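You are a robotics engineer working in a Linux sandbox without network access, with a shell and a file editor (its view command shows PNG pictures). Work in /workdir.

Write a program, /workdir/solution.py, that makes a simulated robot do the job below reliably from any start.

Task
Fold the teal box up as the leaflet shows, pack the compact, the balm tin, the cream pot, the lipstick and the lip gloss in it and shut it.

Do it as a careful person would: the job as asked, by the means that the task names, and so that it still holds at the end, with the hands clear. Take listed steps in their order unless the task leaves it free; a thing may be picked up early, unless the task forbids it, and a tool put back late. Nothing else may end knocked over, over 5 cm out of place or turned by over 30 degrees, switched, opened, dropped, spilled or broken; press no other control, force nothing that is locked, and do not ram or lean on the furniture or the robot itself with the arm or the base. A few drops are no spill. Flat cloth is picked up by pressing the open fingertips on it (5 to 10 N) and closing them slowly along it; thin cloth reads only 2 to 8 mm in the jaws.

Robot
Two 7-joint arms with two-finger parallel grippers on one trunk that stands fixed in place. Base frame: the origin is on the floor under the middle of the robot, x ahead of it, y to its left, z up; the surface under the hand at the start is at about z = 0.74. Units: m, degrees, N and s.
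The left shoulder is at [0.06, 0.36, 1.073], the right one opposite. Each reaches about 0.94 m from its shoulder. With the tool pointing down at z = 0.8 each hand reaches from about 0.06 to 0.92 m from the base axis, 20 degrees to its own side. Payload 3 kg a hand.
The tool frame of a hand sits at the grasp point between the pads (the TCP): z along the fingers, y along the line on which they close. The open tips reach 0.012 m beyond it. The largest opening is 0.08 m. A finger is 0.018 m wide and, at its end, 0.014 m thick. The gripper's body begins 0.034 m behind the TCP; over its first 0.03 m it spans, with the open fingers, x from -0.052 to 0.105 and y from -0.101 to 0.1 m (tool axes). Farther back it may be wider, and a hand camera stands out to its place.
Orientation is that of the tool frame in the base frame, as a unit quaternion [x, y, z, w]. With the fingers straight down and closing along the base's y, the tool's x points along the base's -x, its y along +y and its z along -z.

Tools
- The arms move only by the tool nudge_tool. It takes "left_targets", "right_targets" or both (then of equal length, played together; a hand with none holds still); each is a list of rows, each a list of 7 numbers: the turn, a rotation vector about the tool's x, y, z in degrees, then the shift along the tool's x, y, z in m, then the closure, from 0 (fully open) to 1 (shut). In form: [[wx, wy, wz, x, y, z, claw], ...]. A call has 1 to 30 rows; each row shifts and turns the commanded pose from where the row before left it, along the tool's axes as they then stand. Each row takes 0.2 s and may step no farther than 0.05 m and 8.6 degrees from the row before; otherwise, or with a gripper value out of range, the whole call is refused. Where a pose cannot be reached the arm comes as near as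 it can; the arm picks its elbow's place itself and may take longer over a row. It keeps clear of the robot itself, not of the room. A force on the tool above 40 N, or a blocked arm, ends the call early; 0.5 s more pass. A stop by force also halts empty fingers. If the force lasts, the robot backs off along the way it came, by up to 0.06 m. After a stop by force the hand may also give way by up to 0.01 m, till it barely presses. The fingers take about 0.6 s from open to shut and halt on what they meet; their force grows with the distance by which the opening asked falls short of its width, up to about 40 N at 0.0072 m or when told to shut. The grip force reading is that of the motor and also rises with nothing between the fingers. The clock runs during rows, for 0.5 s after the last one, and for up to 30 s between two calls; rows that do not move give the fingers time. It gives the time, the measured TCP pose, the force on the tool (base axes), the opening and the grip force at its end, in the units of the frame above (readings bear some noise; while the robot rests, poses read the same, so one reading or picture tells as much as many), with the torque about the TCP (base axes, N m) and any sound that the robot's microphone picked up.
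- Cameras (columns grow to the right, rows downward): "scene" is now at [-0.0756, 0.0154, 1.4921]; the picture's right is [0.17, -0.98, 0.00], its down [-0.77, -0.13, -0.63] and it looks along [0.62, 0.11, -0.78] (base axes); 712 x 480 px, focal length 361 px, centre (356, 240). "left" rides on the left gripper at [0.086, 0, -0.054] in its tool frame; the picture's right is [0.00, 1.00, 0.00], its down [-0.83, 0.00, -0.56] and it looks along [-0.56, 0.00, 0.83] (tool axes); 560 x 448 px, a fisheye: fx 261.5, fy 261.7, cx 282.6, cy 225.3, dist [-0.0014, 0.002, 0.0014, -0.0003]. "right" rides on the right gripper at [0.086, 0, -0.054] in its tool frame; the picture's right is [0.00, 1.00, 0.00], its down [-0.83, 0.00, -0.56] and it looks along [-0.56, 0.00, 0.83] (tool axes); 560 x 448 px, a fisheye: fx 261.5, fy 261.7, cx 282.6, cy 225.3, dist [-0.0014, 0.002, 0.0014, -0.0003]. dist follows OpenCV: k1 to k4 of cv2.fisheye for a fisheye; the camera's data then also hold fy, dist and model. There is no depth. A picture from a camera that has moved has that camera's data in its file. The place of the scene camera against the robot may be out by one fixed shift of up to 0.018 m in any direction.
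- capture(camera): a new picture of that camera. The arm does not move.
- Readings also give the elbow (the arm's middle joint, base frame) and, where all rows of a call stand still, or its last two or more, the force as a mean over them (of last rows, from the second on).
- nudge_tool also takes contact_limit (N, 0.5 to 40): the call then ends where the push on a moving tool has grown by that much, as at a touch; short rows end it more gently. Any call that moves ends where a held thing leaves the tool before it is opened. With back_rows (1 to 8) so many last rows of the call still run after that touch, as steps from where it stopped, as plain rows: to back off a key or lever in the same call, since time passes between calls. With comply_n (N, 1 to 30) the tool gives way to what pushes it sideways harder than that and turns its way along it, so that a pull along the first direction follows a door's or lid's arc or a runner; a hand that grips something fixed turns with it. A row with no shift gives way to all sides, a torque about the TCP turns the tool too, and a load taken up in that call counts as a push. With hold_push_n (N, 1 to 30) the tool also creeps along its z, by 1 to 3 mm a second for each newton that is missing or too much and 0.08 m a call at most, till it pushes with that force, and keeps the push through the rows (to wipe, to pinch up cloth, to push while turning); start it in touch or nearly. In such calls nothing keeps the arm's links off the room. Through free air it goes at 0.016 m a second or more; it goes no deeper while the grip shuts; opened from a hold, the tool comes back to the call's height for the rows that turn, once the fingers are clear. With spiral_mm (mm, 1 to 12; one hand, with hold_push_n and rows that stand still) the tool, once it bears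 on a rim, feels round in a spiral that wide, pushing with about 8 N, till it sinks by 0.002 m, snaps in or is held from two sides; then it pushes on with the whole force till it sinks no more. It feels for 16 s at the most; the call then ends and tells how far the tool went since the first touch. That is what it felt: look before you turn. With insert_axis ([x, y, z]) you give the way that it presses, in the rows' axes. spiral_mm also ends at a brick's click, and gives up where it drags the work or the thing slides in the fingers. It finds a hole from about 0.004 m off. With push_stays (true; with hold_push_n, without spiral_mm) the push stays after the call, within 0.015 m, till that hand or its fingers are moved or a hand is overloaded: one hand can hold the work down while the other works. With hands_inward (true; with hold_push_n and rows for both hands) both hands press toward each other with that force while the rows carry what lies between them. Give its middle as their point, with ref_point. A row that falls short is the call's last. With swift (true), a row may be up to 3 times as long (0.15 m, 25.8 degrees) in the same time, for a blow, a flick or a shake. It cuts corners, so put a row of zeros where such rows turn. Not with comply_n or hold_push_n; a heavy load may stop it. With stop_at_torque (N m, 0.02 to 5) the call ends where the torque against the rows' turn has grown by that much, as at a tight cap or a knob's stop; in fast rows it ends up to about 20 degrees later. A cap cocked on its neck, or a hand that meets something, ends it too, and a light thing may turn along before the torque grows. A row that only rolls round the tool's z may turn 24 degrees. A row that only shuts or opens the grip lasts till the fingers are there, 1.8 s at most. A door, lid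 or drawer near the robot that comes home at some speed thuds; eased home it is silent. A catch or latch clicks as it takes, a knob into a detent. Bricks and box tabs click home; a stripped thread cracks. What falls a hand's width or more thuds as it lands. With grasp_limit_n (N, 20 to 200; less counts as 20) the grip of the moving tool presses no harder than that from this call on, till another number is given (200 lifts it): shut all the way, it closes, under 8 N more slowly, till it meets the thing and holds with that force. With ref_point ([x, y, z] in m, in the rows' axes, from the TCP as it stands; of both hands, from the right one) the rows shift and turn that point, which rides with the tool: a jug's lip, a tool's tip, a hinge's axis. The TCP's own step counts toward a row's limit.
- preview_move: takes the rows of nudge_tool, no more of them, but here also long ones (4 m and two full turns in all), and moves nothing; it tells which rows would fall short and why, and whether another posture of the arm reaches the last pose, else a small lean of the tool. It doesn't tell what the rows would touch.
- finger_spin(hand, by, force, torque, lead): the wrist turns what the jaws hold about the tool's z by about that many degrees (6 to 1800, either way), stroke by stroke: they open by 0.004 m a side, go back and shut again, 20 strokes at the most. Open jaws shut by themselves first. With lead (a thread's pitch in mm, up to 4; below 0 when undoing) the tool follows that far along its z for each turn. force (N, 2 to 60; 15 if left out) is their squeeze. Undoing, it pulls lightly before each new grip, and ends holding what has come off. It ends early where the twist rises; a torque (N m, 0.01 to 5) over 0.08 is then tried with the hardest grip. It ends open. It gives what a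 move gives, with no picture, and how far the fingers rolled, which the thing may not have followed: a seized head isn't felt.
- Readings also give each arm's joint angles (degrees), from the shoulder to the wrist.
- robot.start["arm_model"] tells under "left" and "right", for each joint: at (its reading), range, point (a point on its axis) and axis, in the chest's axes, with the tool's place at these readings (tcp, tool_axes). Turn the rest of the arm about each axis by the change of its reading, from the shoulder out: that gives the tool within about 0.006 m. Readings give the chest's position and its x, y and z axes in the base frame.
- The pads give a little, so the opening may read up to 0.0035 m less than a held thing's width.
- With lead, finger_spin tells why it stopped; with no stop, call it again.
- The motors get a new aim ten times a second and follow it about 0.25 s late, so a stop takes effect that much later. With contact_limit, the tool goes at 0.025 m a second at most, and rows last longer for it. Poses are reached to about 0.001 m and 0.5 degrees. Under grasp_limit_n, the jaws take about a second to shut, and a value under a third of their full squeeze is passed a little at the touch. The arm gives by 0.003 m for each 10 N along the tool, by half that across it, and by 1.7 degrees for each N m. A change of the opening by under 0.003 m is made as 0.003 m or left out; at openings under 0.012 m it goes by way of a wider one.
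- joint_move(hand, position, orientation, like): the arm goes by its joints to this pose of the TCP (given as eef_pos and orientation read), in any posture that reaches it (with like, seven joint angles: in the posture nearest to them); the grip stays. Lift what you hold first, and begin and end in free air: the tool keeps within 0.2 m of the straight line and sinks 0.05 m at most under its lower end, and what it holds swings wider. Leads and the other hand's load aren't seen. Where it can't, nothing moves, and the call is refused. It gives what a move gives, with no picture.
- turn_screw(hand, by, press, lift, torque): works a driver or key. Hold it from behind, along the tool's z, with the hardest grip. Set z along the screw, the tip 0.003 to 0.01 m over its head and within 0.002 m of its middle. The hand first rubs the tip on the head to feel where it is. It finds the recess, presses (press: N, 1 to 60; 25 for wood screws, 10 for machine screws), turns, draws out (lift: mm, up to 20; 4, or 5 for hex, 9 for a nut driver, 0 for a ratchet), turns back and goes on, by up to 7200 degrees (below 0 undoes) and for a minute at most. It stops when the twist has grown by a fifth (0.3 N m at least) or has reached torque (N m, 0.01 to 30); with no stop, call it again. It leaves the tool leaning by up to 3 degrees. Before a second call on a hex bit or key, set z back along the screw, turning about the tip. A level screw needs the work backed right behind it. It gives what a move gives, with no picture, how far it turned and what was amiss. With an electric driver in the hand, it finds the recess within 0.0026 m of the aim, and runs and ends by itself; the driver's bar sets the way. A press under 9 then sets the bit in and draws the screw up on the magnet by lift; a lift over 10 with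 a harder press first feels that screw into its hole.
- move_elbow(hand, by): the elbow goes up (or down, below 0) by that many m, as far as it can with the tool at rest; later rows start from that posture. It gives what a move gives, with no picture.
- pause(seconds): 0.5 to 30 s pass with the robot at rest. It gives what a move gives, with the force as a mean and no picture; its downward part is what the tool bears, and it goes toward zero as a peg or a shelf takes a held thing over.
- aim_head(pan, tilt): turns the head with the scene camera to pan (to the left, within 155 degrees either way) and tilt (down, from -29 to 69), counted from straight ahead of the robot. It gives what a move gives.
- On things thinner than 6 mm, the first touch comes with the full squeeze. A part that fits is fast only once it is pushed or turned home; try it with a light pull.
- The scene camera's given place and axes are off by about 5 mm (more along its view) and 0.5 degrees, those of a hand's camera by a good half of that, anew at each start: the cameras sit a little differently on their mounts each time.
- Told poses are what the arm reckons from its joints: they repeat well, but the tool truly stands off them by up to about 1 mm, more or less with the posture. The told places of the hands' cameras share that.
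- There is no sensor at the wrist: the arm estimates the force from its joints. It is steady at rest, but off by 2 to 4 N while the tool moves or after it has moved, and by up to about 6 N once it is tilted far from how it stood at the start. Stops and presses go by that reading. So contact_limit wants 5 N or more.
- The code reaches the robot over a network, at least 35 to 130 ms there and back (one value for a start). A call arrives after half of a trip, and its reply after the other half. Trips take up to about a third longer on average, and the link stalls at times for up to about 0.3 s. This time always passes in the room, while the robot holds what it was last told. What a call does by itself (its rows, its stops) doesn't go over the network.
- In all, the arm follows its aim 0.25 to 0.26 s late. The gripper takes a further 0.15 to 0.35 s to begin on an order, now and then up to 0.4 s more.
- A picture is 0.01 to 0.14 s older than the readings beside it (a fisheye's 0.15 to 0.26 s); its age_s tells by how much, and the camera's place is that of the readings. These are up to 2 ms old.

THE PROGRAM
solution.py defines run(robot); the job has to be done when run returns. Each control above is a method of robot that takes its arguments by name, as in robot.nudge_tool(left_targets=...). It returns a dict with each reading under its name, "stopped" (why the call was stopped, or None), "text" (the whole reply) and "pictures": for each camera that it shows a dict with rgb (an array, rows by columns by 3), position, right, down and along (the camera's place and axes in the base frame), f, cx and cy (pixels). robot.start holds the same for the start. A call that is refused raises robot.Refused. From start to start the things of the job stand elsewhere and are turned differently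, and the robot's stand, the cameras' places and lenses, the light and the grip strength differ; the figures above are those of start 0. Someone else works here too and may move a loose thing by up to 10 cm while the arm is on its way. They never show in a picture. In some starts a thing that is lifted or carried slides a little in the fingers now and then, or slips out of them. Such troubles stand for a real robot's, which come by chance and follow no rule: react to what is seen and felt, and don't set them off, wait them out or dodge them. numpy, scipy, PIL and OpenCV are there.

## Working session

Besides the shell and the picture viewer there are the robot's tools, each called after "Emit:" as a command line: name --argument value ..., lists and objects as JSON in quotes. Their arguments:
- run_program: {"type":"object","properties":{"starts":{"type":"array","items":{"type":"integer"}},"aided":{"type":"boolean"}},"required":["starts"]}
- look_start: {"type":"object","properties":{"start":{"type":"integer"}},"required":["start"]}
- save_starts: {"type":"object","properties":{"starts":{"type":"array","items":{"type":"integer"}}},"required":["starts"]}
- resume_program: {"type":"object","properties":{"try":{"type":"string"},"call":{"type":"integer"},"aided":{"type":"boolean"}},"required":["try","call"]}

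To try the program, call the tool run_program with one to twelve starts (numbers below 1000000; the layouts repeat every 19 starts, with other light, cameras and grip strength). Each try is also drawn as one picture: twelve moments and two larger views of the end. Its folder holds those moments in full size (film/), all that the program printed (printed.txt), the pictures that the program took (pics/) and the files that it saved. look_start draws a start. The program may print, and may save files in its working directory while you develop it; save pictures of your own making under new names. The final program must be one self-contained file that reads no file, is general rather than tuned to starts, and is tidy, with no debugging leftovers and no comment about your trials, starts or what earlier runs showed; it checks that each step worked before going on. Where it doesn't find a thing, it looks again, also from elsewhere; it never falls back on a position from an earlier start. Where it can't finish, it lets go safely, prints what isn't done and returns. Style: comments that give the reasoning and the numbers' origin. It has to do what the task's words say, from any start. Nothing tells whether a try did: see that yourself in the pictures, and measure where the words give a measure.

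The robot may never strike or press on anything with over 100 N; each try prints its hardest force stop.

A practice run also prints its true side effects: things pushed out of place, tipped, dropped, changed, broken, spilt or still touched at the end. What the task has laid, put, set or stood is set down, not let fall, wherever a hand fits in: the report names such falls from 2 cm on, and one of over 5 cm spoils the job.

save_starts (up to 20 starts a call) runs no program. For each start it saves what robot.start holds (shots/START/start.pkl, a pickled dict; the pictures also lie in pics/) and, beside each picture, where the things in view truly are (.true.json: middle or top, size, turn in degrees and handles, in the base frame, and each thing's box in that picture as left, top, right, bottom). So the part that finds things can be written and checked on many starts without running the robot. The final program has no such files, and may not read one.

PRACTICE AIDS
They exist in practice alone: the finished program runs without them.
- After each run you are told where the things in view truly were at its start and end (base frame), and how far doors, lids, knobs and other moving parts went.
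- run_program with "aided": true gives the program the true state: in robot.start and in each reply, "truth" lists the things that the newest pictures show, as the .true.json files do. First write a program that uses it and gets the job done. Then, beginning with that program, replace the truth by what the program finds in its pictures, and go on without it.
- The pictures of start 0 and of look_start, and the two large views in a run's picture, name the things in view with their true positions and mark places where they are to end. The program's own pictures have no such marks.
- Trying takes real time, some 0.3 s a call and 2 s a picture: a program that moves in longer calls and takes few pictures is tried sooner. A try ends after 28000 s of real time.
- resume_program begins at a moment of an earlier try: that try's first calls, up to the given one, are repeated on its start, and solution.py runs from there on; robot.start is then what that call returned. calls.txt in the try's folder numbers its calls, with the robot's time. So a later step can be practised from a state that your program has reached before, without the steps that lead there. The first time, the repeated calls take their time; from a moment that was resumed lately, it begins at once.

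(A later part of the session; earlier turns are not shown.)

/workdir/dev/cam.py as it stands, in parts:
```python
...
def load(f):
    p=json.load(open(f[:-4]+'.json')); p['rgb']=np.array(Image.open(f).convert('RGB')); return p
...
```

View /workdir/m.png

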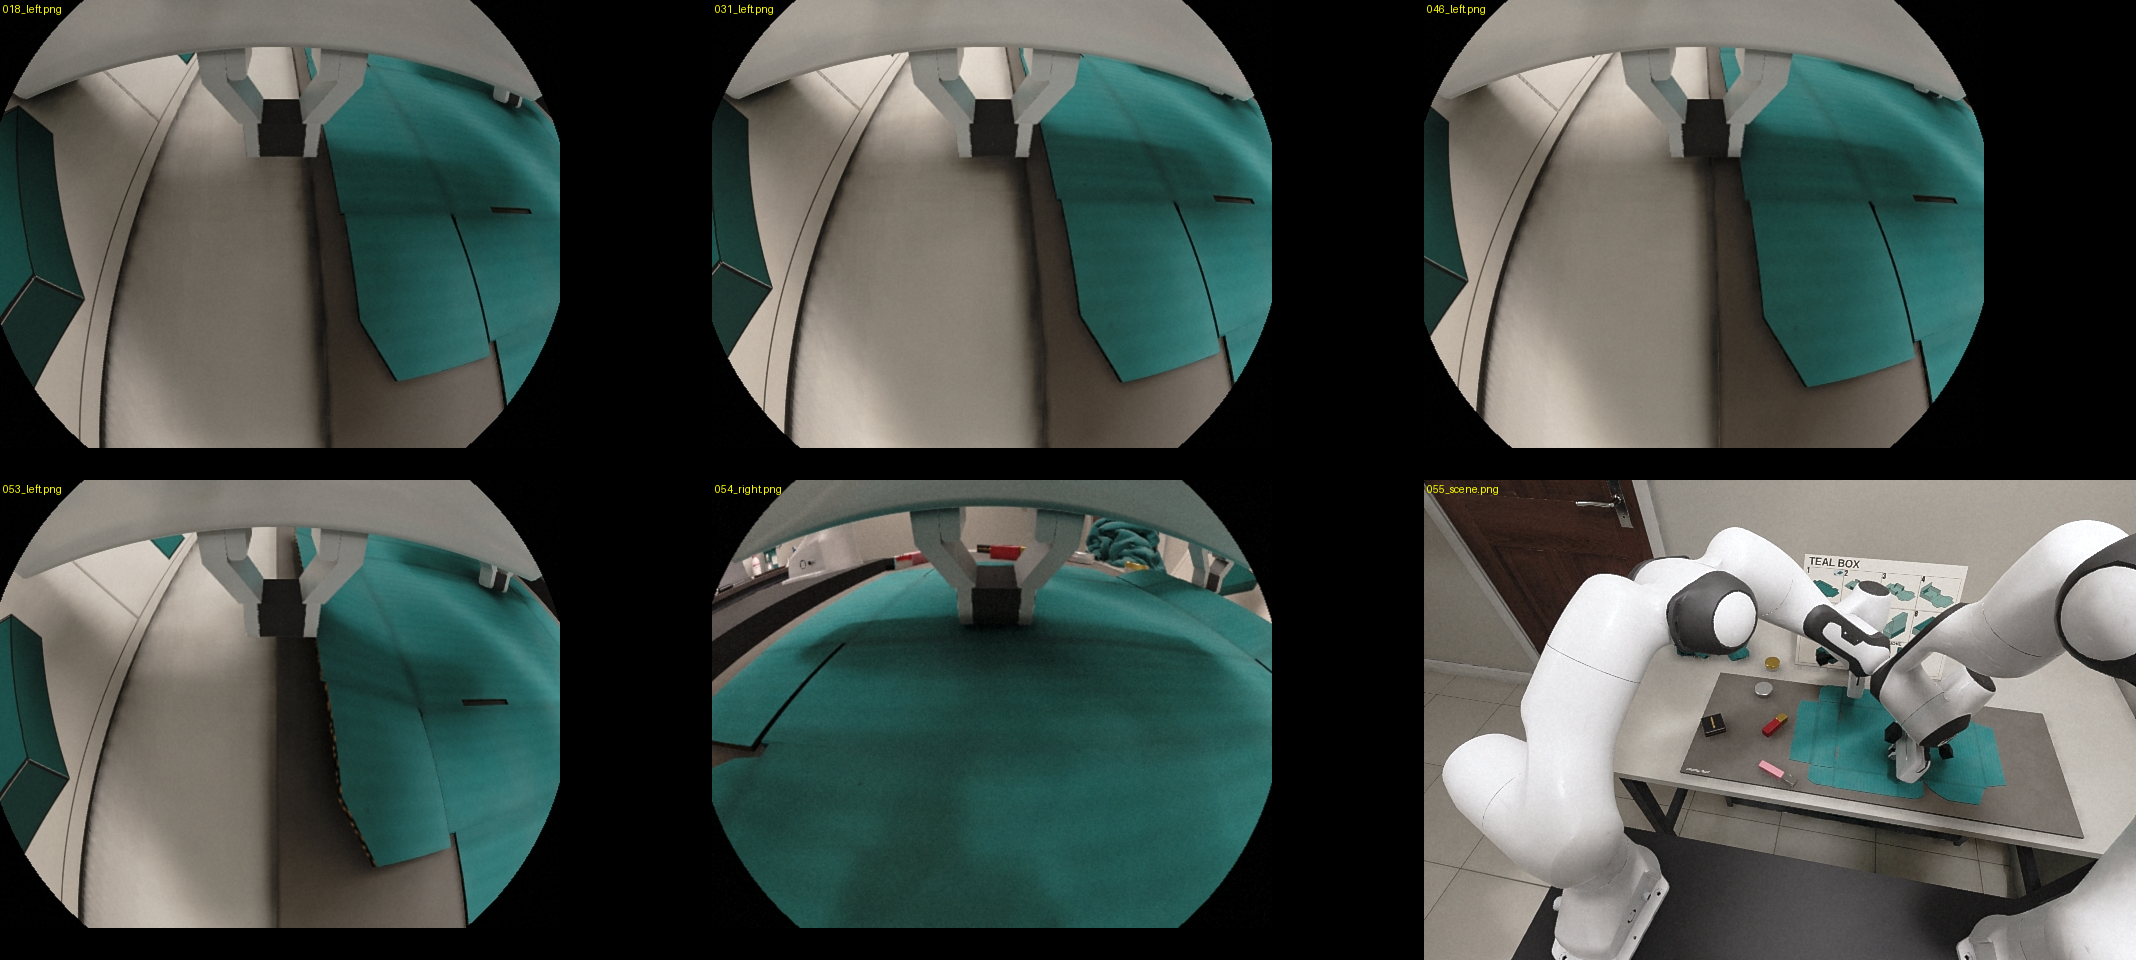

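```bash
cd /workdir; cat > dev/lib1.py <<'E'
import numpy as np, time, cv2, json, os, pickle
from scipy.spatial.transform import Rotation as Rot
def frame(z, x=None, y=None):
    z=np.array(z,float); z/=np.linalg.norm(z)
    if x is not None:
        x=np.array(x,float); x-=z*(x@z); x/=np.linalg.norm(x); y=np.cross(z,x)
    else:
        y=np.array(y,float); y-=z*(y@z); y/=np.linalg.norm(y); x=np.cross(y,z)
    return np.column_stack([x,y,z])
def rot(ax,deg): return Rot.from_euler(ax,deg,degrees=True).as_matrix()
def ori(head,lx=0,ly=0):
    "camera heading, lean of the wrist toward +x, toward +y"
    return rot('x',-ly)@rot('y',lx)@rot('z',head)@np.diag([1.,-1,-1])
sind=lambda a:np.sin(np.radians(a)); cosd=lambda a:np.cos(np.radians(a))
L,R='left','right'
class Bot:
    "poses in box frame, mm, of the fingertips' end centre; z=0 board top"
    def __init__(s,robot,tag='a'):
        s.robot=robot; s.r=dict(robot.start); s.n=0
        if s.r.get('clock',1)>0:
            st=pickle.load(open('/workdir/dev/state_%s.pkl'%tag,'rb')); s.__dict__.update(st); return
        b=[t for t in s.r['truth'] if t['name']=='teal box'][0]
        s.C=np.array(b['centre']); s.C[2]=0.748; s.B=rot('z',b['yaw']-180)
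        s.cmd={h:s.meas(h) for h in (L,R)}; s.cl={L:0.,R:0.}
    def mark(s,tag):
        pickle.dump({k:v for k,v in s.__dict__.items() if k!='robot'},open('/workdir/dev/state_%s.pkl'%tag,'wb')); print('MARK',tag,s.n)
    def meas(s,h):
        M=s.B.T@Rot.from_quat(s.r[h+'_orientation']).as_matrix()
        return s.B.T@(np.array(s.r[h+'_eef_pos'])-s.C)*1000+12*M[:,2],M
    def force(s,h): return s.B.T@np.array(s.r[h+'_wrist_force'])
    def call(s,name,**k):
        r=getattr(s.robot,name)(**k); s.n+=1; s.last=r
        s.r.update({a:b for a,b in r.items() if a!='pictures'})
        for a,b in r.items():
            if ('sound' in a or 'hear' in a or a=='stopped') and b: print('   !',s.n,a,b)
        return r
    def cap(s,*cs):
        for c in cs: s.call('capture',camera=c)
    def path(s,wps,step=40,turn=8,**k):
        "wps: list of {hand:(p,M,closure)}; None keeps"
        hs=[h for h in (L,R) if any(h in w for w in wps)]; rows={h:[] for h in hs}
        for w in wps:
            n=1;seg={}
            for h in hs:
                p0,M0=s.cmd[h]; t=list(w.get(h,()))+[None]*3
                p1=p0 if t[0] is None else np.array(t[0],float); M1=M0 if t[1] is None else t[1]
                if t[2] is not None: s.cl[h]=t[2]
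                v=Rot.from_matrix(M0.T@M1).as_rotvec(); seg[h]=(p0,M0,p1,v); s.cmd[h]=(p1,M1)
                n=max(n,int(np.ceil(np.linalg.norm(p1-p0)/w.get('step',step)-1e-6)),int(np.ceil(np.degrees(np.linalg.norm(v))/turn)))
            for h in hs:
                p0,M0,p1,v=seg[h]; M=M0; q=p0-12*M0[:,2]
                for i in range(1,n+1):
                    M2=M0@Rot.from_rotvec(v*i/n).as_matrix(); q2=p0+(p1-p0)*i/n-12*M2[:,2]
                    rows[h].append([float(a) for a in (*np.degrees(v/n),*(M.T@(q2-q)/1000),s.cl[h])]); M,q=M2,q2
        for i in range(0,len(rows[hs[0]]),30):
            r=s.call('nudge_tool',**{h+'_targets':rows[h][i:i+30] for h in hs},**k)
            if r['stopped']:
                for h in hs: s.cmd[h]=s.meas(h)
                return r['stopped']
        for h in hs:
            e=s.meas(h)[0]-s.cmd[h][0]; a=np.degrees(Rot.from_matrix(s.meas(h)[1].T@s.cmd[h][1]).magnitude())
            if np.linalg.norm(e)>7 or a>3: print('   ! off',s.n,h,e.round(1),round(a,1),[l for l in r['text'].split('\n') if not l.startswith(('left_','right_','chest','head','clock'))])
    def go(s,h,p=None,M=None,c=None,**k): return s.path([{h:(p,M,c)}],**k)
    def via(s,h,ps,M=None,c=None,**k): return s.path([{h:(p,M,c)} for p in ps],**k)
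    def rel(s,h,d,**k): return s.go(h,s.cmd[h][0]+np.array(d),**k)
    def truth(s): return {t['name']:t for t in s.r.get('truth',[])}
    def rep(s,tag,*hs):
        T=s.truth(); out=f'{s.n} {tag}:'
        for h in hs: out+=f' {h[0]}{s.meas(h)[0].round(1).tolist()} F{s.force(h).round(1).tolist()}'
        b=T.get('teal box')
        if b: out+=f" box{(s.B.T@(np.array(b['centre'])-s.C)*1000).round().astype(int).tolist()},{b['yaw']%360-180:.0f},{b['tilt']}"
        out+=' '+' '.join(''.join(w[0] for w in n.split()[2:])+f"={t['now']:.0f}" for n,t in sorted(T.items()) if 'now' in t and abs(t['now'])>0.6)
        print(out)
E
cat dev/lib1.py > solution.py; cat >> solution.py <<'E'
def run(robot):
    b=Bot(robot)
    b.path([{R:([-45,-55,150],ori(-90,0,-20),1),L:([150,45,200],ori(90),1)}])
    b.via(R,[[-45,-55,20]]); b.go(R,[-45,-55,0],step=5); b.rep('pin',R)
    b.via(L,[[172,45,100],[172,45,15]]); b.via(L,[[172,45,0],[165,45,0]],step=3); b.rep('edge',L)
    def tip(a):
        # finger's inner face at the side's edge, tip 12 mm under it
        return [101+51*cosd(a)+13,45,max(51*sind(a)-0.5,0)]
    b.via(L,[tip(a) for a in range(5,46,5)]); b.rep('45',L)
    b.rel(L,[25,0,0]); b.rep('rel',L)
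    b.call('pause',seconds=5); b.rep('5s',L)
    b.go(L,[180,45,3]); b.go(L,[160,45,6],step=5); b.rep('again',L)
    b.go(L,[150,45,25],step=5); b.rep('again',L)
    for a in (60,75,90,105,120,135,150):
        z=30 if a<130 else 18
        x=101+13+(52*cosd(a) if a<=90 else z*cosd(a)/sind(a))
        b.go(L,[x,45,z],step=6); b.rep(f'to {a}',L)
        b.go(L,[165,45,25],step=10); b.rep('rel',L)
        b.call('pause',seconds=5); b.rep('5s')
    b.call('pause',seconds=30); b.rep('30s')
    b.cap(L,R,'scene')
E
```

```text
(no output)
```

Emit:
run_program --starts '[8]' --aided true

```text
start 8: the program ran to its end; ended at 126 s after 36 calls; force stops 3, the hardest at 40 N; side effects: flat box is still touched; picture: runs/005_start8/film.png
truly, at the start (base frame, m): teal box middle [0.488, -0.094, 0.749], turned -180.0 degrees; compact middle [0.451, 0.294, 0.757], turned -150.0 degrees; teal box inside top [0.488, -0.095, 0.75], turned -180.0 degrees; balm tin middle [0.592, 0.193, 0.757], turned 131.0 degrees; cream pot middle [0.704, 0.191, 0.752], turned -139.0 degrees; lipstick middle [0.478, 0.139, 0.758], turned 148.0 degrees; lip gloss middle [0.34, 0.106, 0.757], turned -112.0 degrees; kit board middle [0.48, -0.105, 0.744], turned -90.0 degrees; teal box front wall middle [0.488, 0.007, 0.749], turned to -0.0 degrees (shut 90.0, open 0.0); teal box left side middle [0.615, -0.094, 0.749], turned to 0.0 degrees (shut 90.0, open 0.0); teal box back wall middle [0.488, -0.194, 0.749], turned to -0.0 degrees (shut 90.0, open 0.0); teal box wall top middle [0.488, 0.035, 0.749], turned to -0.0 degrees (shut 90.0, open 0.0); teal box left front ear middle [0.615, 0.008, 0.749], turned to -0.0 degrees (shut 90.0, open 0.0); teal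 box left back ear middle [0.615, -0.194, 0.749], turned to 0.0 degrees (shut 90.0, open 0.0); teal box inner wall middle [0.488, 0.063, 0.749], turned to -0.0 degrees (shut 90.0, open 0.0); teal box right side middle [0.361, -0.094, 0.749], turned to 0.0 degrees (shut 90.0, open 0.0)
truly, at the end (base frame, m): teal box middle [0.487, -0.094, 0.749], turned -180.0 degrees; compact middle [0.451, 0.294, 0.757], turned -150.0 degrees; teal box inside top [0.487, -0.095, 0.75], turned -180.0 degrees; balm tin middle [0.592, 0.193, 0.757], turned 131.0 degrees; cream pot middle [0.704, 0.191, 0.752], turned -139.0 degrees; lipstick middle [0.478, 0.139, 0.758], turned 148.0 degrees; lip gloss middle [0.34, 0.106, 0.757], turned -112.0 degrees; teal box back wall middle [0.487, -0.195, 0.749], turned to 0.0 degrees (shut 90.0, open 0.0); kit board middle [0.48, -0.105, 0.744], turned -90.0 degrees; teal box left side middle [0.614, -0.093, 0.75], turned to 1.2 degrees (shut 90.0, open 0.0); teal box left front ear middle [0.613, 0.008, 0.75], turned to -0.0 degrees (shut 90.0, open 0.0); teal box right back ear middle [0.361, -0.194, 0.749], turned to 0.1 degrees (shut 90.0, open 0.0); teal box right side middle [0.36, -0.094, 0.749], turned to 0.1 degrees (shut 90.0, open 0.0); teal box lid middle [0.488, -0.292, 0.749], turned to -0.0 degrees (shut 90.0, open 0.0); teal box left back ear middle [0.614, -0.193, 0.75], turned to 0.0 degrees (shut 90.0, open 0.0); teal box right lid wing middle [0.37, -0.296, 0.749], turned to 0.0 degrees (shut 90.0, open 0.0)
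truly, parts that move: teal box front wall turns from 90 (shut) to 0 (open) degrees: -0 at the start, -0 to -0 on the way, -0 at the end; teal box left side turns from 90 (shut) to 0 (open) degrees: 0 at the start, 0 to 1.2 on the way, 1.2 at the end; teal box back wall turns from 90 (shut) to 0 (open) degrees: -0 at the start, -0 to -0 on the way, 0 at the end; teal box wall top turns from 90 (shut) to 0 (open) degrees: -0 at the start, -0 to -0 on the way, -0 at the end; teal box left front ear turns from 90 (shut) to 0 (open) degrees: -0 at the start, -0 to -0 on the way, -0 at the end; teal box left back ear turns from 90 (shut) to 0 (open) degrees: 0 at the start, 0 to 0 on the way, 0 at the end; teal box inner wall turns from 90 (shut) to 0 (open) degrees: -0 at the start, -0 to -0 on the way, -0 at the end; teal box right side turns from 90 (shut) to 0 (open) degrees: 0 at the start, 0 to 0.1 on the way, 0.1 at the end
   ! 3 stopped stopped in row 4 (right hand): the force on the tool passed its limit at 40 N (the readings are from after the stop); the commanded pose is now the measured one
3 pin: r[-45.2, -55.5, 5.3] F[1.2, -1.3, -0.5] box[0, 0, 1],0,0 
   ! 4 stopped stopped in row 6 (left hand): the force on the tool passed its limit at 40 N (the readings are from after the stop); the commanded pose is now the measured one
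5 edge: l[166.2, 44.7, 0.4] F[1.4, 0.2, 0.7] box[-1, 0, 1],0,0 
6 45: l[151.1, 44.6, 36.5] F[-0.1, 0.8, 1.2] box[-1, 0, 1],0,0 ls=1
7 rel: l[175.0, 44.8, 35.5] F[1.7, 0.8, 0.6] box[-1, 0, 1],0,0 ls=1
8 5s: l[175.1, 45.2, 35.5] F[1.7, 1.1, 0.8] box[-1, 0, 1],0,0 ls=1
   ! 9 stopped stopped in row 1 (left hand): the force on the tool passed its limit at 40 N (the readings are from after the stop); the commanded pose is now the measured one
10 again: l[159.6, 45.6, 6.1] F[-0.4, 0.7, 0.3] box[-1, 0, 1],0,0 ls=1
11 again: l[150.1, 45.2, 24.8] F[1.0, 0.4, 0.7] box[-1, 0, 1],0,0 ls=1
12 to 60: l[139.4, 45.9, 30.0] F[0.5, -0.3, 1.1] box[-1, 0, 1],0,0 ls=1
13 rel: l[164.1, 46.2, 25.0] F[-0.4, 0.2, 1.4] box[-1, 0, 1],0,0 ls=1
14 5s: box[-1, 0, 1],0,0 ls=1
15 to 75: l[126.5, 46.3, 29.7] F[0.3, 0.2, 0.3] box[-1, 0, 1],0,0 ls=1
16 rel: l[164.1, 46.6, 24.7] F[0.8, -0.3, 1.2] box[-1, 0, 1],0,0 ls=1
17 5s: box[-1, 0, 1],0,0 ls=1
18 to 90: l[113.0, 47.0, 29.7] F[1.1, 1.5, 1.6] box[-1, 0, 1],0,0 ls=1
19 rel: l[163.9, 47.0, 24.5] F[0.9, 0.2, -0.2] box[-1, 0, 1],0,0 ls=1
20 5s: box[-1, 0, 1],0,0 ls=1
21 to 105: l[105.0, 47.0, 29.2] F[1.1, 0.9, 0.5] box[-1, 0, 1],0,0 ls=1
22 rel: l[163.8, 47.6, 24.2] F[0.1, 0.3, 0.0] box[-1, 0, 1],0,0 ls=1
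23 5s: box[-1, 0, 1],0,0 ls=1
24 to 120: l[95.4, 48.4, 28.8] F[0.4, 0.4, 0.9] box[-1, 0, 1],0,0 ls=1
25 rel: l[163.3, 47.9, 23.9] F[-0.6, 0.4, 1.1] box[-1, 0, 1],0,0 ls=1
26 5s: box[-1, 0, 1],0,0 ls=1
27 to 135: l[94.9, 48.5, 16.8] F[0.9, -0.1, 0.9] box[-1, 0, 1],0,0 ls=1
28 rel: l[163.2, 48.9, 22.9] F[0.7, 0.8, 0.2] box[-1, 0, 1],0,0 ls=1
29 5s: box[-1, 0, 1],0,0 ls=1
30 to 150: l[81.7, 48.7, 15.8] F[0.8, -0.2, 0.2] box[-1, 0, 1],0,0 ls=1
31 rel: l[162.8, 48.7, 21.5] F[0.1, -0.1, 1.0] box[-1, 0, 1],0,0 ls=1
32 5s: box[-1, 0, 1],0,0 ls=1
33 30s: box[-1, 0, 1],0,0 ls=1
```

```bash
cd /workdir; cat dev/lib1.py > solution.py; cat >> solution.py <<'E'
def run(robot):
    b=Bot(robot)
    b.path([{R:([-45,-55,150],ori(-90,0,-20),1),L:([150,45,200],ori(90),1)}]); b.rep('0',L,R)
    b.via(R,[[-45,-55,20]]);b.rep('0',R); b.go(R,[-45,-55,8],step=5);b.go(R,[-45,-55,1],step=1.5); b.rep('pin',R)
    b.go(L,[140,45,100]); b.rep('a',L)
    for i in range(4):
        b.go(L,[80,45,100],step=6); b.go(L,[140,45,100],step=10); b.rep('nopause',L)
    for i in range(4):
        b.go(L,[80,45,100],step=6); b.go(L,[140,45,100],step=10); b.call('pause',seconds=1); b.rep('pause',L)
    b.via(L,[[80,45,100],[140,45,100]]*4,step=20); b.rep('one',L)
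    for z in (100,70,50,30,20,10): b.go(L,[172,45,z]); b.rep('down',L)
    b.cap(L); print(b.truth().get('flat box leaflet'))
    b.go(L,[172,45,100]);b.go(L,[172,45,15]); b.rep('fast',L)
    b.go(L,[150,45,200]);b.via(L,[[172,45,100],[172,45,15]]); b.rep('fast',L,R)
E
```

```text
(no output)
```

Emit:
run_program --starts '[8]' --aided true

```text
start 8: the program ran to its end; ended at 68 s after 37 calls; force stops 2, the hardest at 40 N; side effects: flat box is still touched; picture: runs/006_start8/film.png
truly, at the start (base frame, m): teal box middle [0.488, -0.094, 0.749], turned -180.0 degrees; compact middle [0.451, 0.294, 0.757], turned -150.0 degrees; teal box inside top [0.488, -0.095, 0.75], turned -180.0 degrees; balm tin middle [0.592, 0.193, 0.757], turned 131.0 degrees; cream pot middle [0.704, 0.191, 0.752], turned -139.0 degrees; lipstick middle [0.478, 0.139, 0.758], turned 148.0 degrees; lip gloss middle [0.34, 0.106, 0.757], turned -112.0 degrees; kit board middle [0.48, -0.105, 0.744], turned -90.0 degrees; teal box front wall middle [0.488, 0.007, 0.749], turned to -0.0 degrees (shut 90.0, open 0.0); teal box left side middle [0.615, -0.094, 0.749], turned to 0.0 degrees (shut 90.0, open 0.0); teal box back wall middle [0.488, -0.194, 0.749], turned to -0.0 degrees (shut 90.0, open 0.0); teal box wall top middle [0.488, 0.035, 0.749], turned to -0.0 degrees (shut 90.0, open 0.0); teal box left front ear middle [0.615, 0.008, 0.749], turned to -0.0 degrees (shut 90.0, open 0.0); teal box left back ear middle [0.615, -0.194, 0.749], turned to 0.0 degrees (shut 90.0, open 0.0); teal box inner wall middle [0.488, 0.063, 0.749], turned to -0.0 degrees (shut 90.0, open 0.0); teal box right side middle [0.361, -0.094, 0.749], turned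 to 0.0 degrees (shut 90.0, open 0.0)
truly, at the end (base frame, m): teal box middle [0.489, -0.094, 0.749], turned -180.0 degrees; compact middle [0.451, 0.294, 0.757], turned -150.0 degrees; teal box inside top [0.489, -0.095, 0.75], turned -180.0 degrees; balm tin middle [0.592, 0.193, 0.757], turned 131.0 degrees; cream pot middle [0.704, 0.191, 0.752], turned -139.0 degrees; lipstick middle [0.478, 0.139, 0.758], turned 148.0 degrees; lip gloss middle [0.34, 0.106, 0.757], turned -112.0 degrees; teal box back wall middle [0.489, -0.194, 0.749], turned to 0.0 degrees (shut 90.0, open 0.0); kit board middle [0.48, -0.105, 0.744], turned -90.0 degrees; teal box left side middle [0.616, -0.093, 0.749], turned to 0.0 degrees (shut 90.0, open 0.0); teal box left front ear middle [0.616, 0.008, 0.749], turned to 0.0 degrees (shut 90.0, open 0.0); teal box right back ear middle [0.363, -0.194, 0.749], turned to 0.0 degrees (shut 90.0, open 0.0); teal box right side middle [0.362, -0.094, 0.749], turned to 0.0 degrees (shut 90.0, open 0.0); teal box lid middle [0.489, -0.291, 0.749], turned to -0.0 degrees (shut 90.0, open 0.0); teal box left back ear middle [0.616, -0.193, 0.749], turned to 0.0 degrees (shut 90.0, open 0.0); flat box leaflet middle [0.815, -0.081, 0.873], turned -90.0 degrees
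truly, parts that move: teal box front wall turns from 90 (shut) to 0 (open) degrees: -0 at the start, -0 to -0 on the way, 0 at the end; teal box left side turns from 90 (shut) to 0 (open) degrees: 0 at the start, 0 to 0 on the way, 0 at the end; teal box back wall turns from 90 (shut) to 0 (open) degrees: -0 at the start, -0 to -0 on the way, 0 at the end; teal box wall top turns from 90 (shut) to 0 (open) degrees: -0 at the start, -0 to -0 on the way, -0 at the end; teal box left front ear turns from 90 (shut) to 0 (open) degrees: -0 at the start, -0 to -0 on the way, 0 at the end; teal box left back ear turns from 90 (shut) to 0 (open) degrees: 0 at the start, 0 to 0 on the way, 0 at the end; teal box inner wall turns from 90 (shut) to 0 (open) degrees: -0 at the start, -0 to -0 on the way, -0 at the end; teal box right side turns from 90 (shut) to 0 (open) degrees: 0 at the start, 0 to 0 on the way, 0 at the end
1 0: l[149.6, 44.7, 200.1] F[1.3, 0.8, 1.1] r[-45.6, -54.8, 149.0] F[0.9, -0.8, -1.2] box[0, 0, 1],0,0 
2 0: r[-45.4, -54.0, 20.0] F[-0.5, -0.9, 0.1] box[0, 0, 1],0,0 
4 pin: r[-45.1, -55.2, 5.1] F[-2.3, -2.1, 11.8] box[0, 0, 1],0,0 
5 a: l[139.8, 43.9, 102.1] F[1.1, -0.2, 0.6] box[0, 0, 1],0,0 
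7 nopause: l[139.6, 44.1, 101.1] F[-0.6, 1.3, 0.2] box[0, 0, 1],0,0 
9 nopause: l[139.2, 44.8, 100.8] F[0.3, 1.2, 0.5] box[0, 0, 1],0,0 
11 nopause: l[138.9, 44.8, 100.1] F[0.9, -0.4, 1.5] box[0, 0, 1],0,0 
13 nopause: l[138.9, 44.8, 100.9] F[-0.1, -0.6, 0.9] box[1, 0, 1],0,0 
16 pause: l[139.2, 44.3, 100.9] F[0.8, -0.1, 1.1] box[1, 1, 1],0,0 
19 pause: l[139.3, 44.9, 100.4] F[0.2, 0.6, 0.4] box[1, 1, 1],0,0 
22 pause: l[139.6, 45.1, 101.2] F[0.1, -0.1, 0.7] box[1, 1, 1],0,0 
25 pause: l[139.1, 44.5, 100.5] F[-0.3, 0.0, 2.9] box[1, 1, 1],0,0 
26 one: l[140.2, 44.2, 101.0] F[0.2, -0.4, 1.3] box[1, 1, 1],0,0 
27 down: l[171.2, 44.4, 101.5] F[-0.1, -0.5, 1.5] box[1, 1, 1],0,0 
28 down: l[171.3, 43.8, 71.1] F[0.9, 0.3, 1.7] box[1, 1, 1],0,0 
   ! 29 stopped stopped in row 1 (left hand): the force on the tool passed its limit at 40 N (the readings are from after the stop); the commanded pose is now the measured one
29 down: l[172.7, 43.0, 60.6] F[-0.3, 0.5, 1.0] box[1, 0, 1],0,0 
   ! 30 stopped stopped in row 1 (left hand): the force on the tool passed its limit at 40 N (the readings are from after the stop); the commanded pose is now the measured one
30 down: l[172.3, 43.5, 33.6] F[0.3, -0.2, 1.6] box[1, 0, 1],0,0 
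31 down: l[172.2, 45.1, 21.4] F[-2.0, 0.4, 5.5] box[1, 0, 1],0,0 
32 down: l[171.8, 44.7, 11.7] F[-2.2, 1.8, 4.6] box[1, 0, 1],0,0 
{'name': 'flat box leaflet', 'centre': [0.814, -0.081, 0.873], 'size': [0.42, 0.193, 0.265], 'yaw': -90.0, 'tilt': 0, 'foot_top_z': [0.74, 1.005]}
35 fast: l[171.9, 44.8, 16.3] F[0.1, -0.1, 1.5] box[1, 0, 1],0,0 
37 fast: l[172.5, 45.2, 15.9] F[0.6, 1.1, 1.6] r[-44.6, -55.0, 5.6] F[1.3, -2.3, 0.1] box[1, 0, 1],0,0
```

```bash
cd /workdir; python3 - <<'E'
s=open('dev/lib1.py').read()
old=s[s.index("                p0,M0,p1,v=seg[h]; M=M0"):s.index("        for i in range(0,len(rows[hs[0]]),30):")]
new='''                p0,M0,p1,v=seg[h]; M=M0; q=p0-12*M0[:,2]
                for i in range(1,n+1):
                    M2=M0@Rot.from_rotvec(v*i/n).as_matrix(); q2=p0+(p1-p0)*i/n-12*M2[:,2]
                    dw=np.round(Rot.from_matrix(M.T@M2).as_rotvec(degrees=True),2); dq=np.round(M.T@(q2-q),1)
                    rows[h].append([float(a) for a in (*dw,*(dq/1000),s.cl[h])]); q=q+M@dq; M=M@Rot.from_rotvec(dw,degrees=True).as_matrix()
                s.cmd[h]=(q+12*M[:,2],M)
'''
s=s.replace(old,new).replace("w.get('step',step)-1e-6","w.get('step',step)-0.05")
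open('dev/lib1.py','w').write(s)
E
cat dev/lib1.py > solution.py; cat >> solution.py <<'E'
def run(robot):
    b=Bot(robot)
    b.path([{R:([55,-55,150],ori(-90,0,-20),1),L:([-150,45,200],ori(90),1)}])
    b.via(R,[[55,-55,20]]); b.go(R,[55,-55,8],step=5);b.go(R,[55,-55,0],step=1.5); b.rep('pin',R)
    b.via(L,[[-172,45,100],[-172,45,15]]); b.via(L,[[-172,45,3]],step=5); b.cap(L); b.via(L,[[-172,45,0],[-165,45,0]],step=1.5); b.rep('edge',L)
    def tip(a):
        return [-(101+51*cosd(a)+13),45,max(51*sind(a)-0.5,0)]
    b.via(L,[tip(a) for a in range(5,46,5)]); b.rep('45',L)
    b.rel(L,[-25,0,0]); b.rep('rel',L)
    b.call('pause',seconds=5); b.rep('5s',L)
    b.go(L,[-180,45,8],step=10); b.go(L,[-175,45,3],step=3); b.go(L,[-160,45,4],step=5); b.rep('again',L)
    b.go(L,[-150,45,25],step=5); b.rep('again',L)
    for a in (60,75,90,105,120,135,150):
        z=30 if a<130 else 18
        x=101+13+(52*cosd(a) if a<=90 else z*cosd(a)/sind(a))
        b.go(L,[-x,45,z],step=6); b.rep(f'to {a}',L)
        b.go(L,[-165,45,25],step=10); b.rep('rel',L)
        b.call('pause',seconds=5); b.rep('5s')
    b.call('pause',seconds=30); b.rep('30s')
    b.cap(L,R,'scene')
E
python3 -c "
from PIL import Image
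a=Image.open('runs/004_start8/pics/000_scene.png').crop((330,60,600,240)).resize((810,540));b=Image.open('runs/004_start8/pics/055_scene.png').crop((330,60,600,240)).resize((810,540))
W=Image.new('RGB',(1620,540));W.paste(a,(0,0));W.paste(b,(810,0));W.resize((1080,360)).save('m.png')"
```

```text
(no output)
```

Emit:
run_program --starts '[8]' --aided true

```text
start 8: the program ran to its end; ended at 128 s after 40 calls; force stops 0; side effects: flat box is still touched; picture: runs/007_start8/film.png
truly, at the start (base frame, m): teal box middle [0.488, -0.094, 0.749], turned -180.0 degrees; compact middle [0.451, 0.294, 0.757], turned -150.0 degrees; teal box inside top [0.488, -0.095, 0.75], turned -180.0 degrees; balm tin middle [0.592, 0.193, 0.757], turned 131.0 degrees; cream pot middle [0.704, 0.191, 0.752], turned -139.0 degrees; lipstick middle [0.478, 0.139, 0.758], turned 148.0 degrees; lip gloss middle [0.34, 0.106, 0.757], turned -112.0 degrees; kit board middle [0.48, -0.105, 0.744], turned -90.0 degrees; teal box front wall middle [0.488, 0.007, 0.749], turned to -0.0 degrees (shut 90.0, open 0.0); teal box left side middle [0.615, -0.094, 0.749], turned to 0.0 degrees (shut 90.0, open 0.0); teal box back wall middle [0.488, -0.194, 0.749], turned to -0.0 degrees (shut 90.0, open 0.0); teal box wall top middle [0.488, 0.035, 0.749], turned to -0.0 degrees (shut 90.0, open 0.0); teal box left front ear middle [0.615, 0.008, 0.749], turned to -0.0 degrees (shut 90.0, open 0.0); teal box left back ear middle [0.615, -0.194, 0.749], turned to 0.0 degrees (shut 90.0, open 0.0); teal box inner wall middle [0.488, 0.063, 0.749], turned to -0.0 degrees (shut 90.0, open 0.0); teal box right side middle [0.361, -0.094, 0.749], turned to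 0.0 degrees (shut 90.0, open 0.0)
truly, at the end (base frame, m): teal box middle [0.489, -0.094, 0.749], turned -180.0 degrees; compact middle [0.451, 0.294, 0.757], turned -150.0 degrees; teal box inside top [0.489, -0.095, 0.75], turned -180.0 degrees; balm tin middle [0.592, 0.193, 0.757], turned 131.0 degrees; cream pot middle [0.704, 0.191, 0.752], turned -139.0 degrees; lipstick middle [0.478, 0.139, 0.758], turned 148.0 degrees; lip gloss middle [0.34, 0.106, 0.757], turned -112.0 degrees; teal box back wall middle [0.49, -0.194, 0.749], turned to 0.0 degrees (shut 90.0, open 0.0); teal box right side middle [0.362, -0.094, 0.749], turned to 1.2 degrees (shut 90.0, open 0.0); teal box right front ear middle [0.362, 0.007, 0.749], turned to -0.0 degrees (shut 90.0, open 0.0); teal box left back ear middle [0.617, -0.193, 0.749], turned to 0.1 degrees (shut 90.0, open 0.0); kit board middle [0.48, -0.105, 0.744], turned -90.0 degrees; teal box left side middle [0.617, -0.093, 0.749], turned to 0.0 degrees (shut 90.0, open 0.0); teal box lid middle [0.49, -0.291, 0.749], turned to -0.0 degrees (shut 90.0, open 0.0); teal box left lid wing middle [0.608, -0.295, 0.749], turned to 0.0 degrees (shut 90.0, open 0.0); teal box right back ear middle [0.363, -0.194, 0.749], turned to 0.0 degrees (shut 90.0, open 0.0)
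truly, parts that move: teal box front wall turns from 90 (shut) to 0 (open) degrees: -0 at the start, -0 to -0 on the way, -0 at the end; teal box left side turns from 90 (shut) to 0 (open) degrees: 0 at the start, 0 to 0 on the way, 0 at the end; teal box back wall turns from 90 (shut) to 0 (open) degrees: -0 at the start, -0 to -0 on the way, 0 at the end; teal box wall top turns from 90 (shut) to 0 (open) degrees: -0 at the start, -0 to -0 on the way, -0 at the end; teal box left front ear turns from 90 (shut) to 0 (open) degrees: -0 at the start, -0 to -0 on the way, -0 at the end; teal box left back ear turns from 90 (shut) to 0 (open) degrees: 0 at the start, 0 to 0.1 on the way, 0.1 at the end; teal box inner wall turns from 90 (shut) to 0 (open) degrees: -0 at the start, -0 to -0 on the way, -0 at the end; teal box right side turns from 90 (shut) to 0 (open) degrees: 0 at the start, 0 to 1.3 on the way, 1.2 at the end
4 pin: r[54.9, -55.6, 5.1] F[-3.5, -1.5, 12.9] box[0, 0, 1],0,0 
8 edge: l[-165.6, 44.8, 0.5] F[-0.7, -0.3, 0.6] box[0, 1, 1],0,0 
9 45: l[-150.9, 44.4, 35.7] F[0.4, 0.1, 0.3] box[1, 1, 1],0,0 rs=1
10 rel: l[-175.4, 45.5, 35.8] F[1.2, 0.3, 0.9] box[1, 1, 1],0,0 rs=1
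11 5s: l[-175.3, 45.3, 35.8] F[1.0, -0.0, 0.8] box[1, 1, 1],0,0 rs=1
14 again: l[-160.3, 44.7, 4.5] F[0.5, -0.1, 1.2] box[1, 1, 1],0,0 rs=1
15 again: l[-150.4, 44.8, 25.0] F[0.0, 0.3, 1.4] box[1, 1, 1],0,0 rs=1
16 to 60: l[-140.5, 44.7, 30.4] F[0.1, 1.0, 0.4] box[1, 1, 1],0,0 rs=1
17 rel: l[-165.8, 44.7, 25.4] F[0.1, -0.0, 0.9] box[1, 1, 1],0,0 rs=1
18 5s: box[1, 1, 1],0,0 rs=1
19 to 75: l[-128.1, 44.5, 30.3] F[0.0, 0.7, 0.1] box[1, 1, 1],0,0 rs=1
20 rel: l[-165.5, 44.9, 25.6] F[-0.0, -0.1, 0.9] box[1, 1, 1],0,0 rs=1
21 5s: box[1, 1, 1],0,0 rs=1
22 to 90: l[-114.1, 44.6, 30.7] F[-0.3, 0.5, -0.3] box[1, 1, 1],0,0 rs=1
23 rel: l[-165.1, 45.0, 25.6] F[-0.6, -0.1, 1.1] box[1, 0, 1],0,0 rs=1
24 5s: box[1, 0, 1],0,0 rs=1
25 to 105: l[-106.4, 44.8, 29.9] F[-0.3, 1.0, 0.1] box[1, 0, 1],0,0 rs=1
26 rel: l[-164.9, 45.5, 25.5] F[0.5, 0.3, 1.6] box[1, 0, 1],0,0 rs=1
27 5s: box[1, 0, 1],0,0 rs=1
28 to 120: l[-97.2, 45.2, 30.2] F[-0.6, 0.3, 1.5] box[1, 0, 1],0,0 rs=1
29 rel: l[-165.1, 45.0, 25.1] F[0.9, 0.1, 0.6] box[1, 0, 1],0,0 rs=1
30 5s: box[1, 0, 1],0,0 rs=1
31 to 135: l[-96.6, 45.1, 18.2] F[0.5, 0.7, 0.3] box[1, 0, 1],0,0 rs=1
32 rel: l[-165.3, 44.7, 25.3] F[-0.6, -0.6, 1.1] box[1, 0, 1],0,0 rs=1
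33 5s: box[1, 0, 1],0,0 rs=1
34 to 150: l[-83.5, 44.7, 17.9] F[0.2, 0.8, 0.8] box[1, 0, 1],0,0 rs=1
35 rel: l[-165.3, 44.6, 25.1] F[1.1, -0.2, 1.1] box[1, 0, 1],0,0 rs=1
36 5s: box[1, 0, 1],0,0 rs=1
37 30s: box[1, 0, 1],0,0 rs=1
```

View /workdir/m.png

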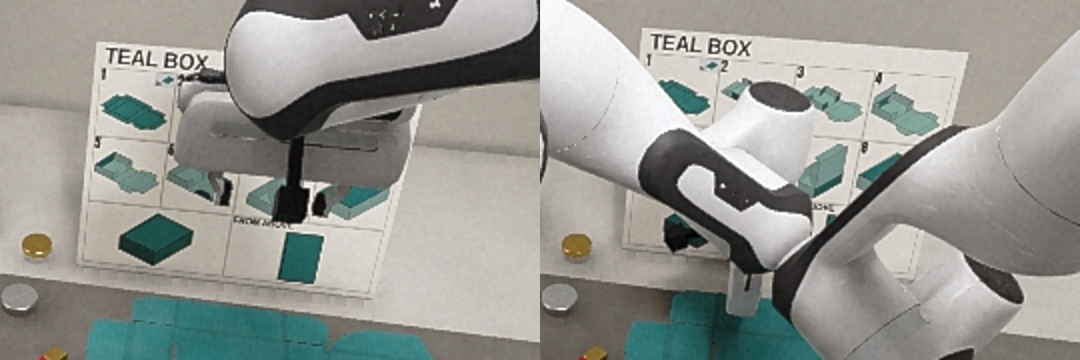

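```bash
cd /workdir; sed -i 's/\[-165,45,0\]\],step=1.5/[-161.5,45,0]],step=1.5/; s/51\*cosd(a)+13/51*cosd(a)+9.5+min(a,30)\/12/' solution.py; sed -i "s/^        b.call('pause',seconds=5); b.rep('5s')//" solution.py
```

```text
(no output)
```

Emit:
run_program --starts '[8]' --aided true

```text
start 8: the program ran to its end; ended at 89 s after 33 calls; force stops 0; side effects: flat box is still touched; picture: runs/008_start8/film.png
truly, at the start (base frame, m): teal box middle [0.488, -0.094, 0.749], turned -180.0 degrees; compact middle [0.451, 0.294, 0.757], turned -150.0 degrees; teal box inside top [0.488, -0.095, 0.75], turned -180.0 degrees; balm tin middle [0.592, 0.193, 0.757], turned 131.0 degrees; cream pot middle [0.704, 0.191, 0.752], turned -139.0 degrees; lipstick middle [0.478, 0.139, 0.758], turned 148.0 degrees; lip gloss middle [0.34, 0.106, 0.757], turned -112.0 degrees; kit board middle [0.48, -0.105, 0.744], turned -90.0 degrees; teal box front wall middle [0.488, 0.007, 0.749], turned to -0.0 degrees (shut 90.0, open 0.0); teal box left side middle [0.615, -0.094, 0.749], turned to 0.0 degrees (shut 90.0, open 0.0); teal box back wall middle [0.488, -0.194, 0.749], turned to -0.0 degrees (shut 90.0, open 0.0); teal box wall top middle [0.488, 0.035, 0.749], turned to -0.0 degrees (shut 90.0, open 0.0); teal box left front ear middle [0.615, 0.008, 0.749], turned to -0.0 degrees (shut 90.0, open 0.0); teal box left back ear middle [0.615, -0.194, 0.749], turned to 0.0 degrees (shut 90.0, open 0.0); teal box inner wall middle [0.488, 0.063, 0.749], turned to -0.0 degrees (shut 90.0, open 0.0); teal box right side middle [0.361, -0.094, 0.749], turned to 0.0 degrees (shut 90.0, open 0.0)
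truly, at the end (base frame, m): teal box middle [0.491, -0.092, 0.749], turned 179.0 degrees; compact middle [0.451, 0.294, 0.757], turned -150.0 degrees; teal box inside top [0.491, -0.094, 0.75], turned 179.0 degrees; balm tin middle [0.592, 0.193, 0.757], turned 131.0 degrees; cream pot middle [0.704, 0.191, 0.752], turned -139.0 degrees; lipstick middle [0.478, 0.139, 0.758], turned 148.0 degrees; lip gloss middle [0.34, 0.106, 0.757], turned -112.0 degrees; teal box right side middle [0.364, -0.091, 0.751], turned to 5.4 degrees (shut 90.0, open 0.0); teal box back wall middle [0.49, -0.193, 0.749], turned to 0.0 degrees (shut 90.0, open 0.0); teal box right front ear middle [0.366, 0.011, 0.751], turned to -0.0 degrees (shut 90.0, open 0.0); teal box left back ear middle [0.616, -0.194, 0.749], turned to 0.2 degrees (shut 90.0, open 0.0); kit board middle [0.48, -0.105, 0.744], turned -90.0 degrees; teal box left side middle [0.618, -0.094, 0.749], turned to 0.1 degrees (shut 90.0, open 0.0); teal box lid middle [0.488, -0.29, 0.749], turned to -0.0 degrees (shut 90.0, open 0.0); teal box right back ear middle [0.363, -0.191, 0.751], turned to 0.0 degrees (shut 90.0, open 0.0); teal box left lid wing middle [0.606, -0.295, 0.749], turned to 0.0 degrees (shut 90.0, open 0.0)
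truly, parts that move: teal box front wall turns from 90 (shut) to 0 (open) degrees: -0 at the start, -0 to -0 on the way, 0 at the end; teal box left side turns from 90 (shut) to 0 (open) degrees: 0 at the start, 0 to 0.1 on the way, 0.1 at the end; teal box back wall turns from 90 (shut) to 0 (open) degrees: -0 at the start, -0 to 0.1 on the way, 0 at the end; teal box wall top turns from 90 (shut) to 0 (open) degrees: -0 at the start, -0 to -0 on the way, -0 at the end; teal box left front ear turns from 90 (shut) to 0 (open) degrees: -0 at the start, -0 to -0 on the way, -0 at the end; teal box left back ear turns from 90 (shut) to 0 (open) degrees: 0 at the start, 0 to 0.2 on the way, 0.2 at the end; teal box inner wall turns from 90 (shut) to 0 (open) degrees: -0 at the start, -0 to -0 on the way, -0 at the end; teal box right side turns from 90 (shut) to 0 (open) degrees: 0 at the start, 0 to 5.4 on the way, 5.4 at the end
4 pin: r[54.9, -55.6, 5.1] F[-3.5, -1.5, 12.9] box[0, 0, 1],0,0 
8 edge: l[-165.1, 45.3, 0.4] F[-5.5, 1.1, 3.4] box[1, 1, 1],0,0 
9 45: l[-149.4, 44.8, 36.2] F[0.2, -0.1, 1.2] box[2, 1, 1],0,0 rs=4
10 rel: l[-174.4, 45.0, 35.4] F[0.9, -0.0, 1.6] box[2, 1, 1],0,0 rs=4
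11 5s: l[-174.3, 45.0, 35.5] F[0.8, 0.1, 1.8] box[2, 1, 1],0,0 rs=4
14 again: l[-163.4, 44.9, 3.9] F[-6.6, 1.8, 1.6] box[2, 1, 1],0,0 rs=3
15 again: l[-150.2, 44.9, 25.3] F[-0.1, -0.1, 1.1] box[3, 1, 1],-1,0 rs=5
16 to 60: l[-139.8, 44.9, 29.9] F[0.7, -0.1, 0.7] box[3, 1, 1],-1,0 rs=5
17 rel: l[-165.5, 45.0, 25.0] F[0.1, 0.3, 1.2] box[3, 1, 1],-1,0 rs=5
18 to 75: l[-128.1, 44.5, 30.0] F[-0.1, 0.9, -0.8] box[3, 1, 1],-1,0 rs=5
19 rel: l[-165.9, 45.3, 25.1] F[1.3, -0.2, 0.6] box[3, 1, 1],-1,0 rs=5
20 to 90: l[-114.1, 45.2, 30.4] F[0.5, -0.0, 0.4] box[3, 1, 1],-1,0 rs=5
21 rel: l[-165.9, 45.1, 25.3] F[1.1, 0.3, 1.5] box[3, 1, 1],-1,0 rs=5
22 to 105: l[-107.0, 44.4, 30.5] F[-0.6, 0.1, 0.0] box[3, 1, 1],-1,0 rs=5
23 rel: l[-164.5, 45.0, 25.2] F[0.7, 0.3, 0.5] box[3, 1, 1],-1,0 rs=5
24 to 120: l[-97.1, 44.7, 30.7] F[1.1, 1.3, 0.6] box[3, 1, 1],-1,0 rs=5
25 rel: l[-165.3, 45.2, 25.0] F[-0.5, 0.3, 0.8] box[3, 1, 1],-1,0 rs=5
26 to 135: l[-96.9, 44.9, 18.4] F[-1.2, -0.6, 2.0] box[3, 1, 1],-1,0 rs=5
27 rel: l[-165.6, 45.2, 25.2] F[0.8, 1.3, 1.0] box[3, 1, 1],-1,0 rs=5
28 to 150: l[-83.6, 44.8, 18.2] F[0.4, 0.6, 0.5] box[3, 1, 1],-1,0 rs=5
29 rel: l[-165.5, 44.5, 25.3] F[0.3, -0.0, 0.3] box[3, 1, 1],-1,0 rs=5
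30 30s: box[3, 2, 1],-1,0 rs=5
```

```bash
cd /workdir; cat dev/lib1.py > solution.py; cat >> solution.py <<'E'
def run(robot):
    b=Bot(robot)
    b.path([{R:([65,-55,150],ori(-90,0,-25),1),L:([-150,45,200],ori(90),1)}])
    b.via(R,[[65,-55,20]]); b.go(R,[65,-55,8],step=5);b.go(R,[65,-55,-1],step=1.5); b.rep('pin',R)
    first=True
    for name,head,lean,off,c in (('back',90,0,13.5,1),('back',90,3,13.5,1),('side',180,0,9,1),('side',180,3,9,1),('side',180,10,9,1),('corner',135,2,16,1),('pad',90,-2,-40,0)):
      for pre,step in ((4,1),(4,4)):
        x0=(b.truth()['teal box']['centre'][0]-b.C[0])*1000
        M=ori(head,lean,8 if head==180 and 0 else 0); z0=off*sind(lean); e=x0-153-off; y=55
        b.go(L,[e-8,y,30],M,c); b.go(L,[e-8,y,z0+4],step=10)
        if first: b.cap(L); first=False
        b.go(L,[e-6,y,z0-1.5],step=1.5); b.rep(f'{name} {lean} pre {pre} step {step} down',L)
        b.go(L,[e+pre,y,z0-1.5],step=1.5); b.rep('   edge',L)
        b.via(L,[[e+pre+52-np.sqrt(52**2-z*z),y,z0+z] for z in (0,4,8,12,16)],step=step); b.rep('   up',L)
        b.rel(L,[-10,0,0]); b.rep('   free')
        b.rel(L,[0,0,25]); b.go(L,[x0-140,y,40],ori(90),1); b.go(L,[x0-140,y,6],step=8); b.go(L,[x0-140,y,0.5],step=1.5); b.rel(L,[0,0,30]); b.rep('   flat')
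E
```

```text
(no output)
```

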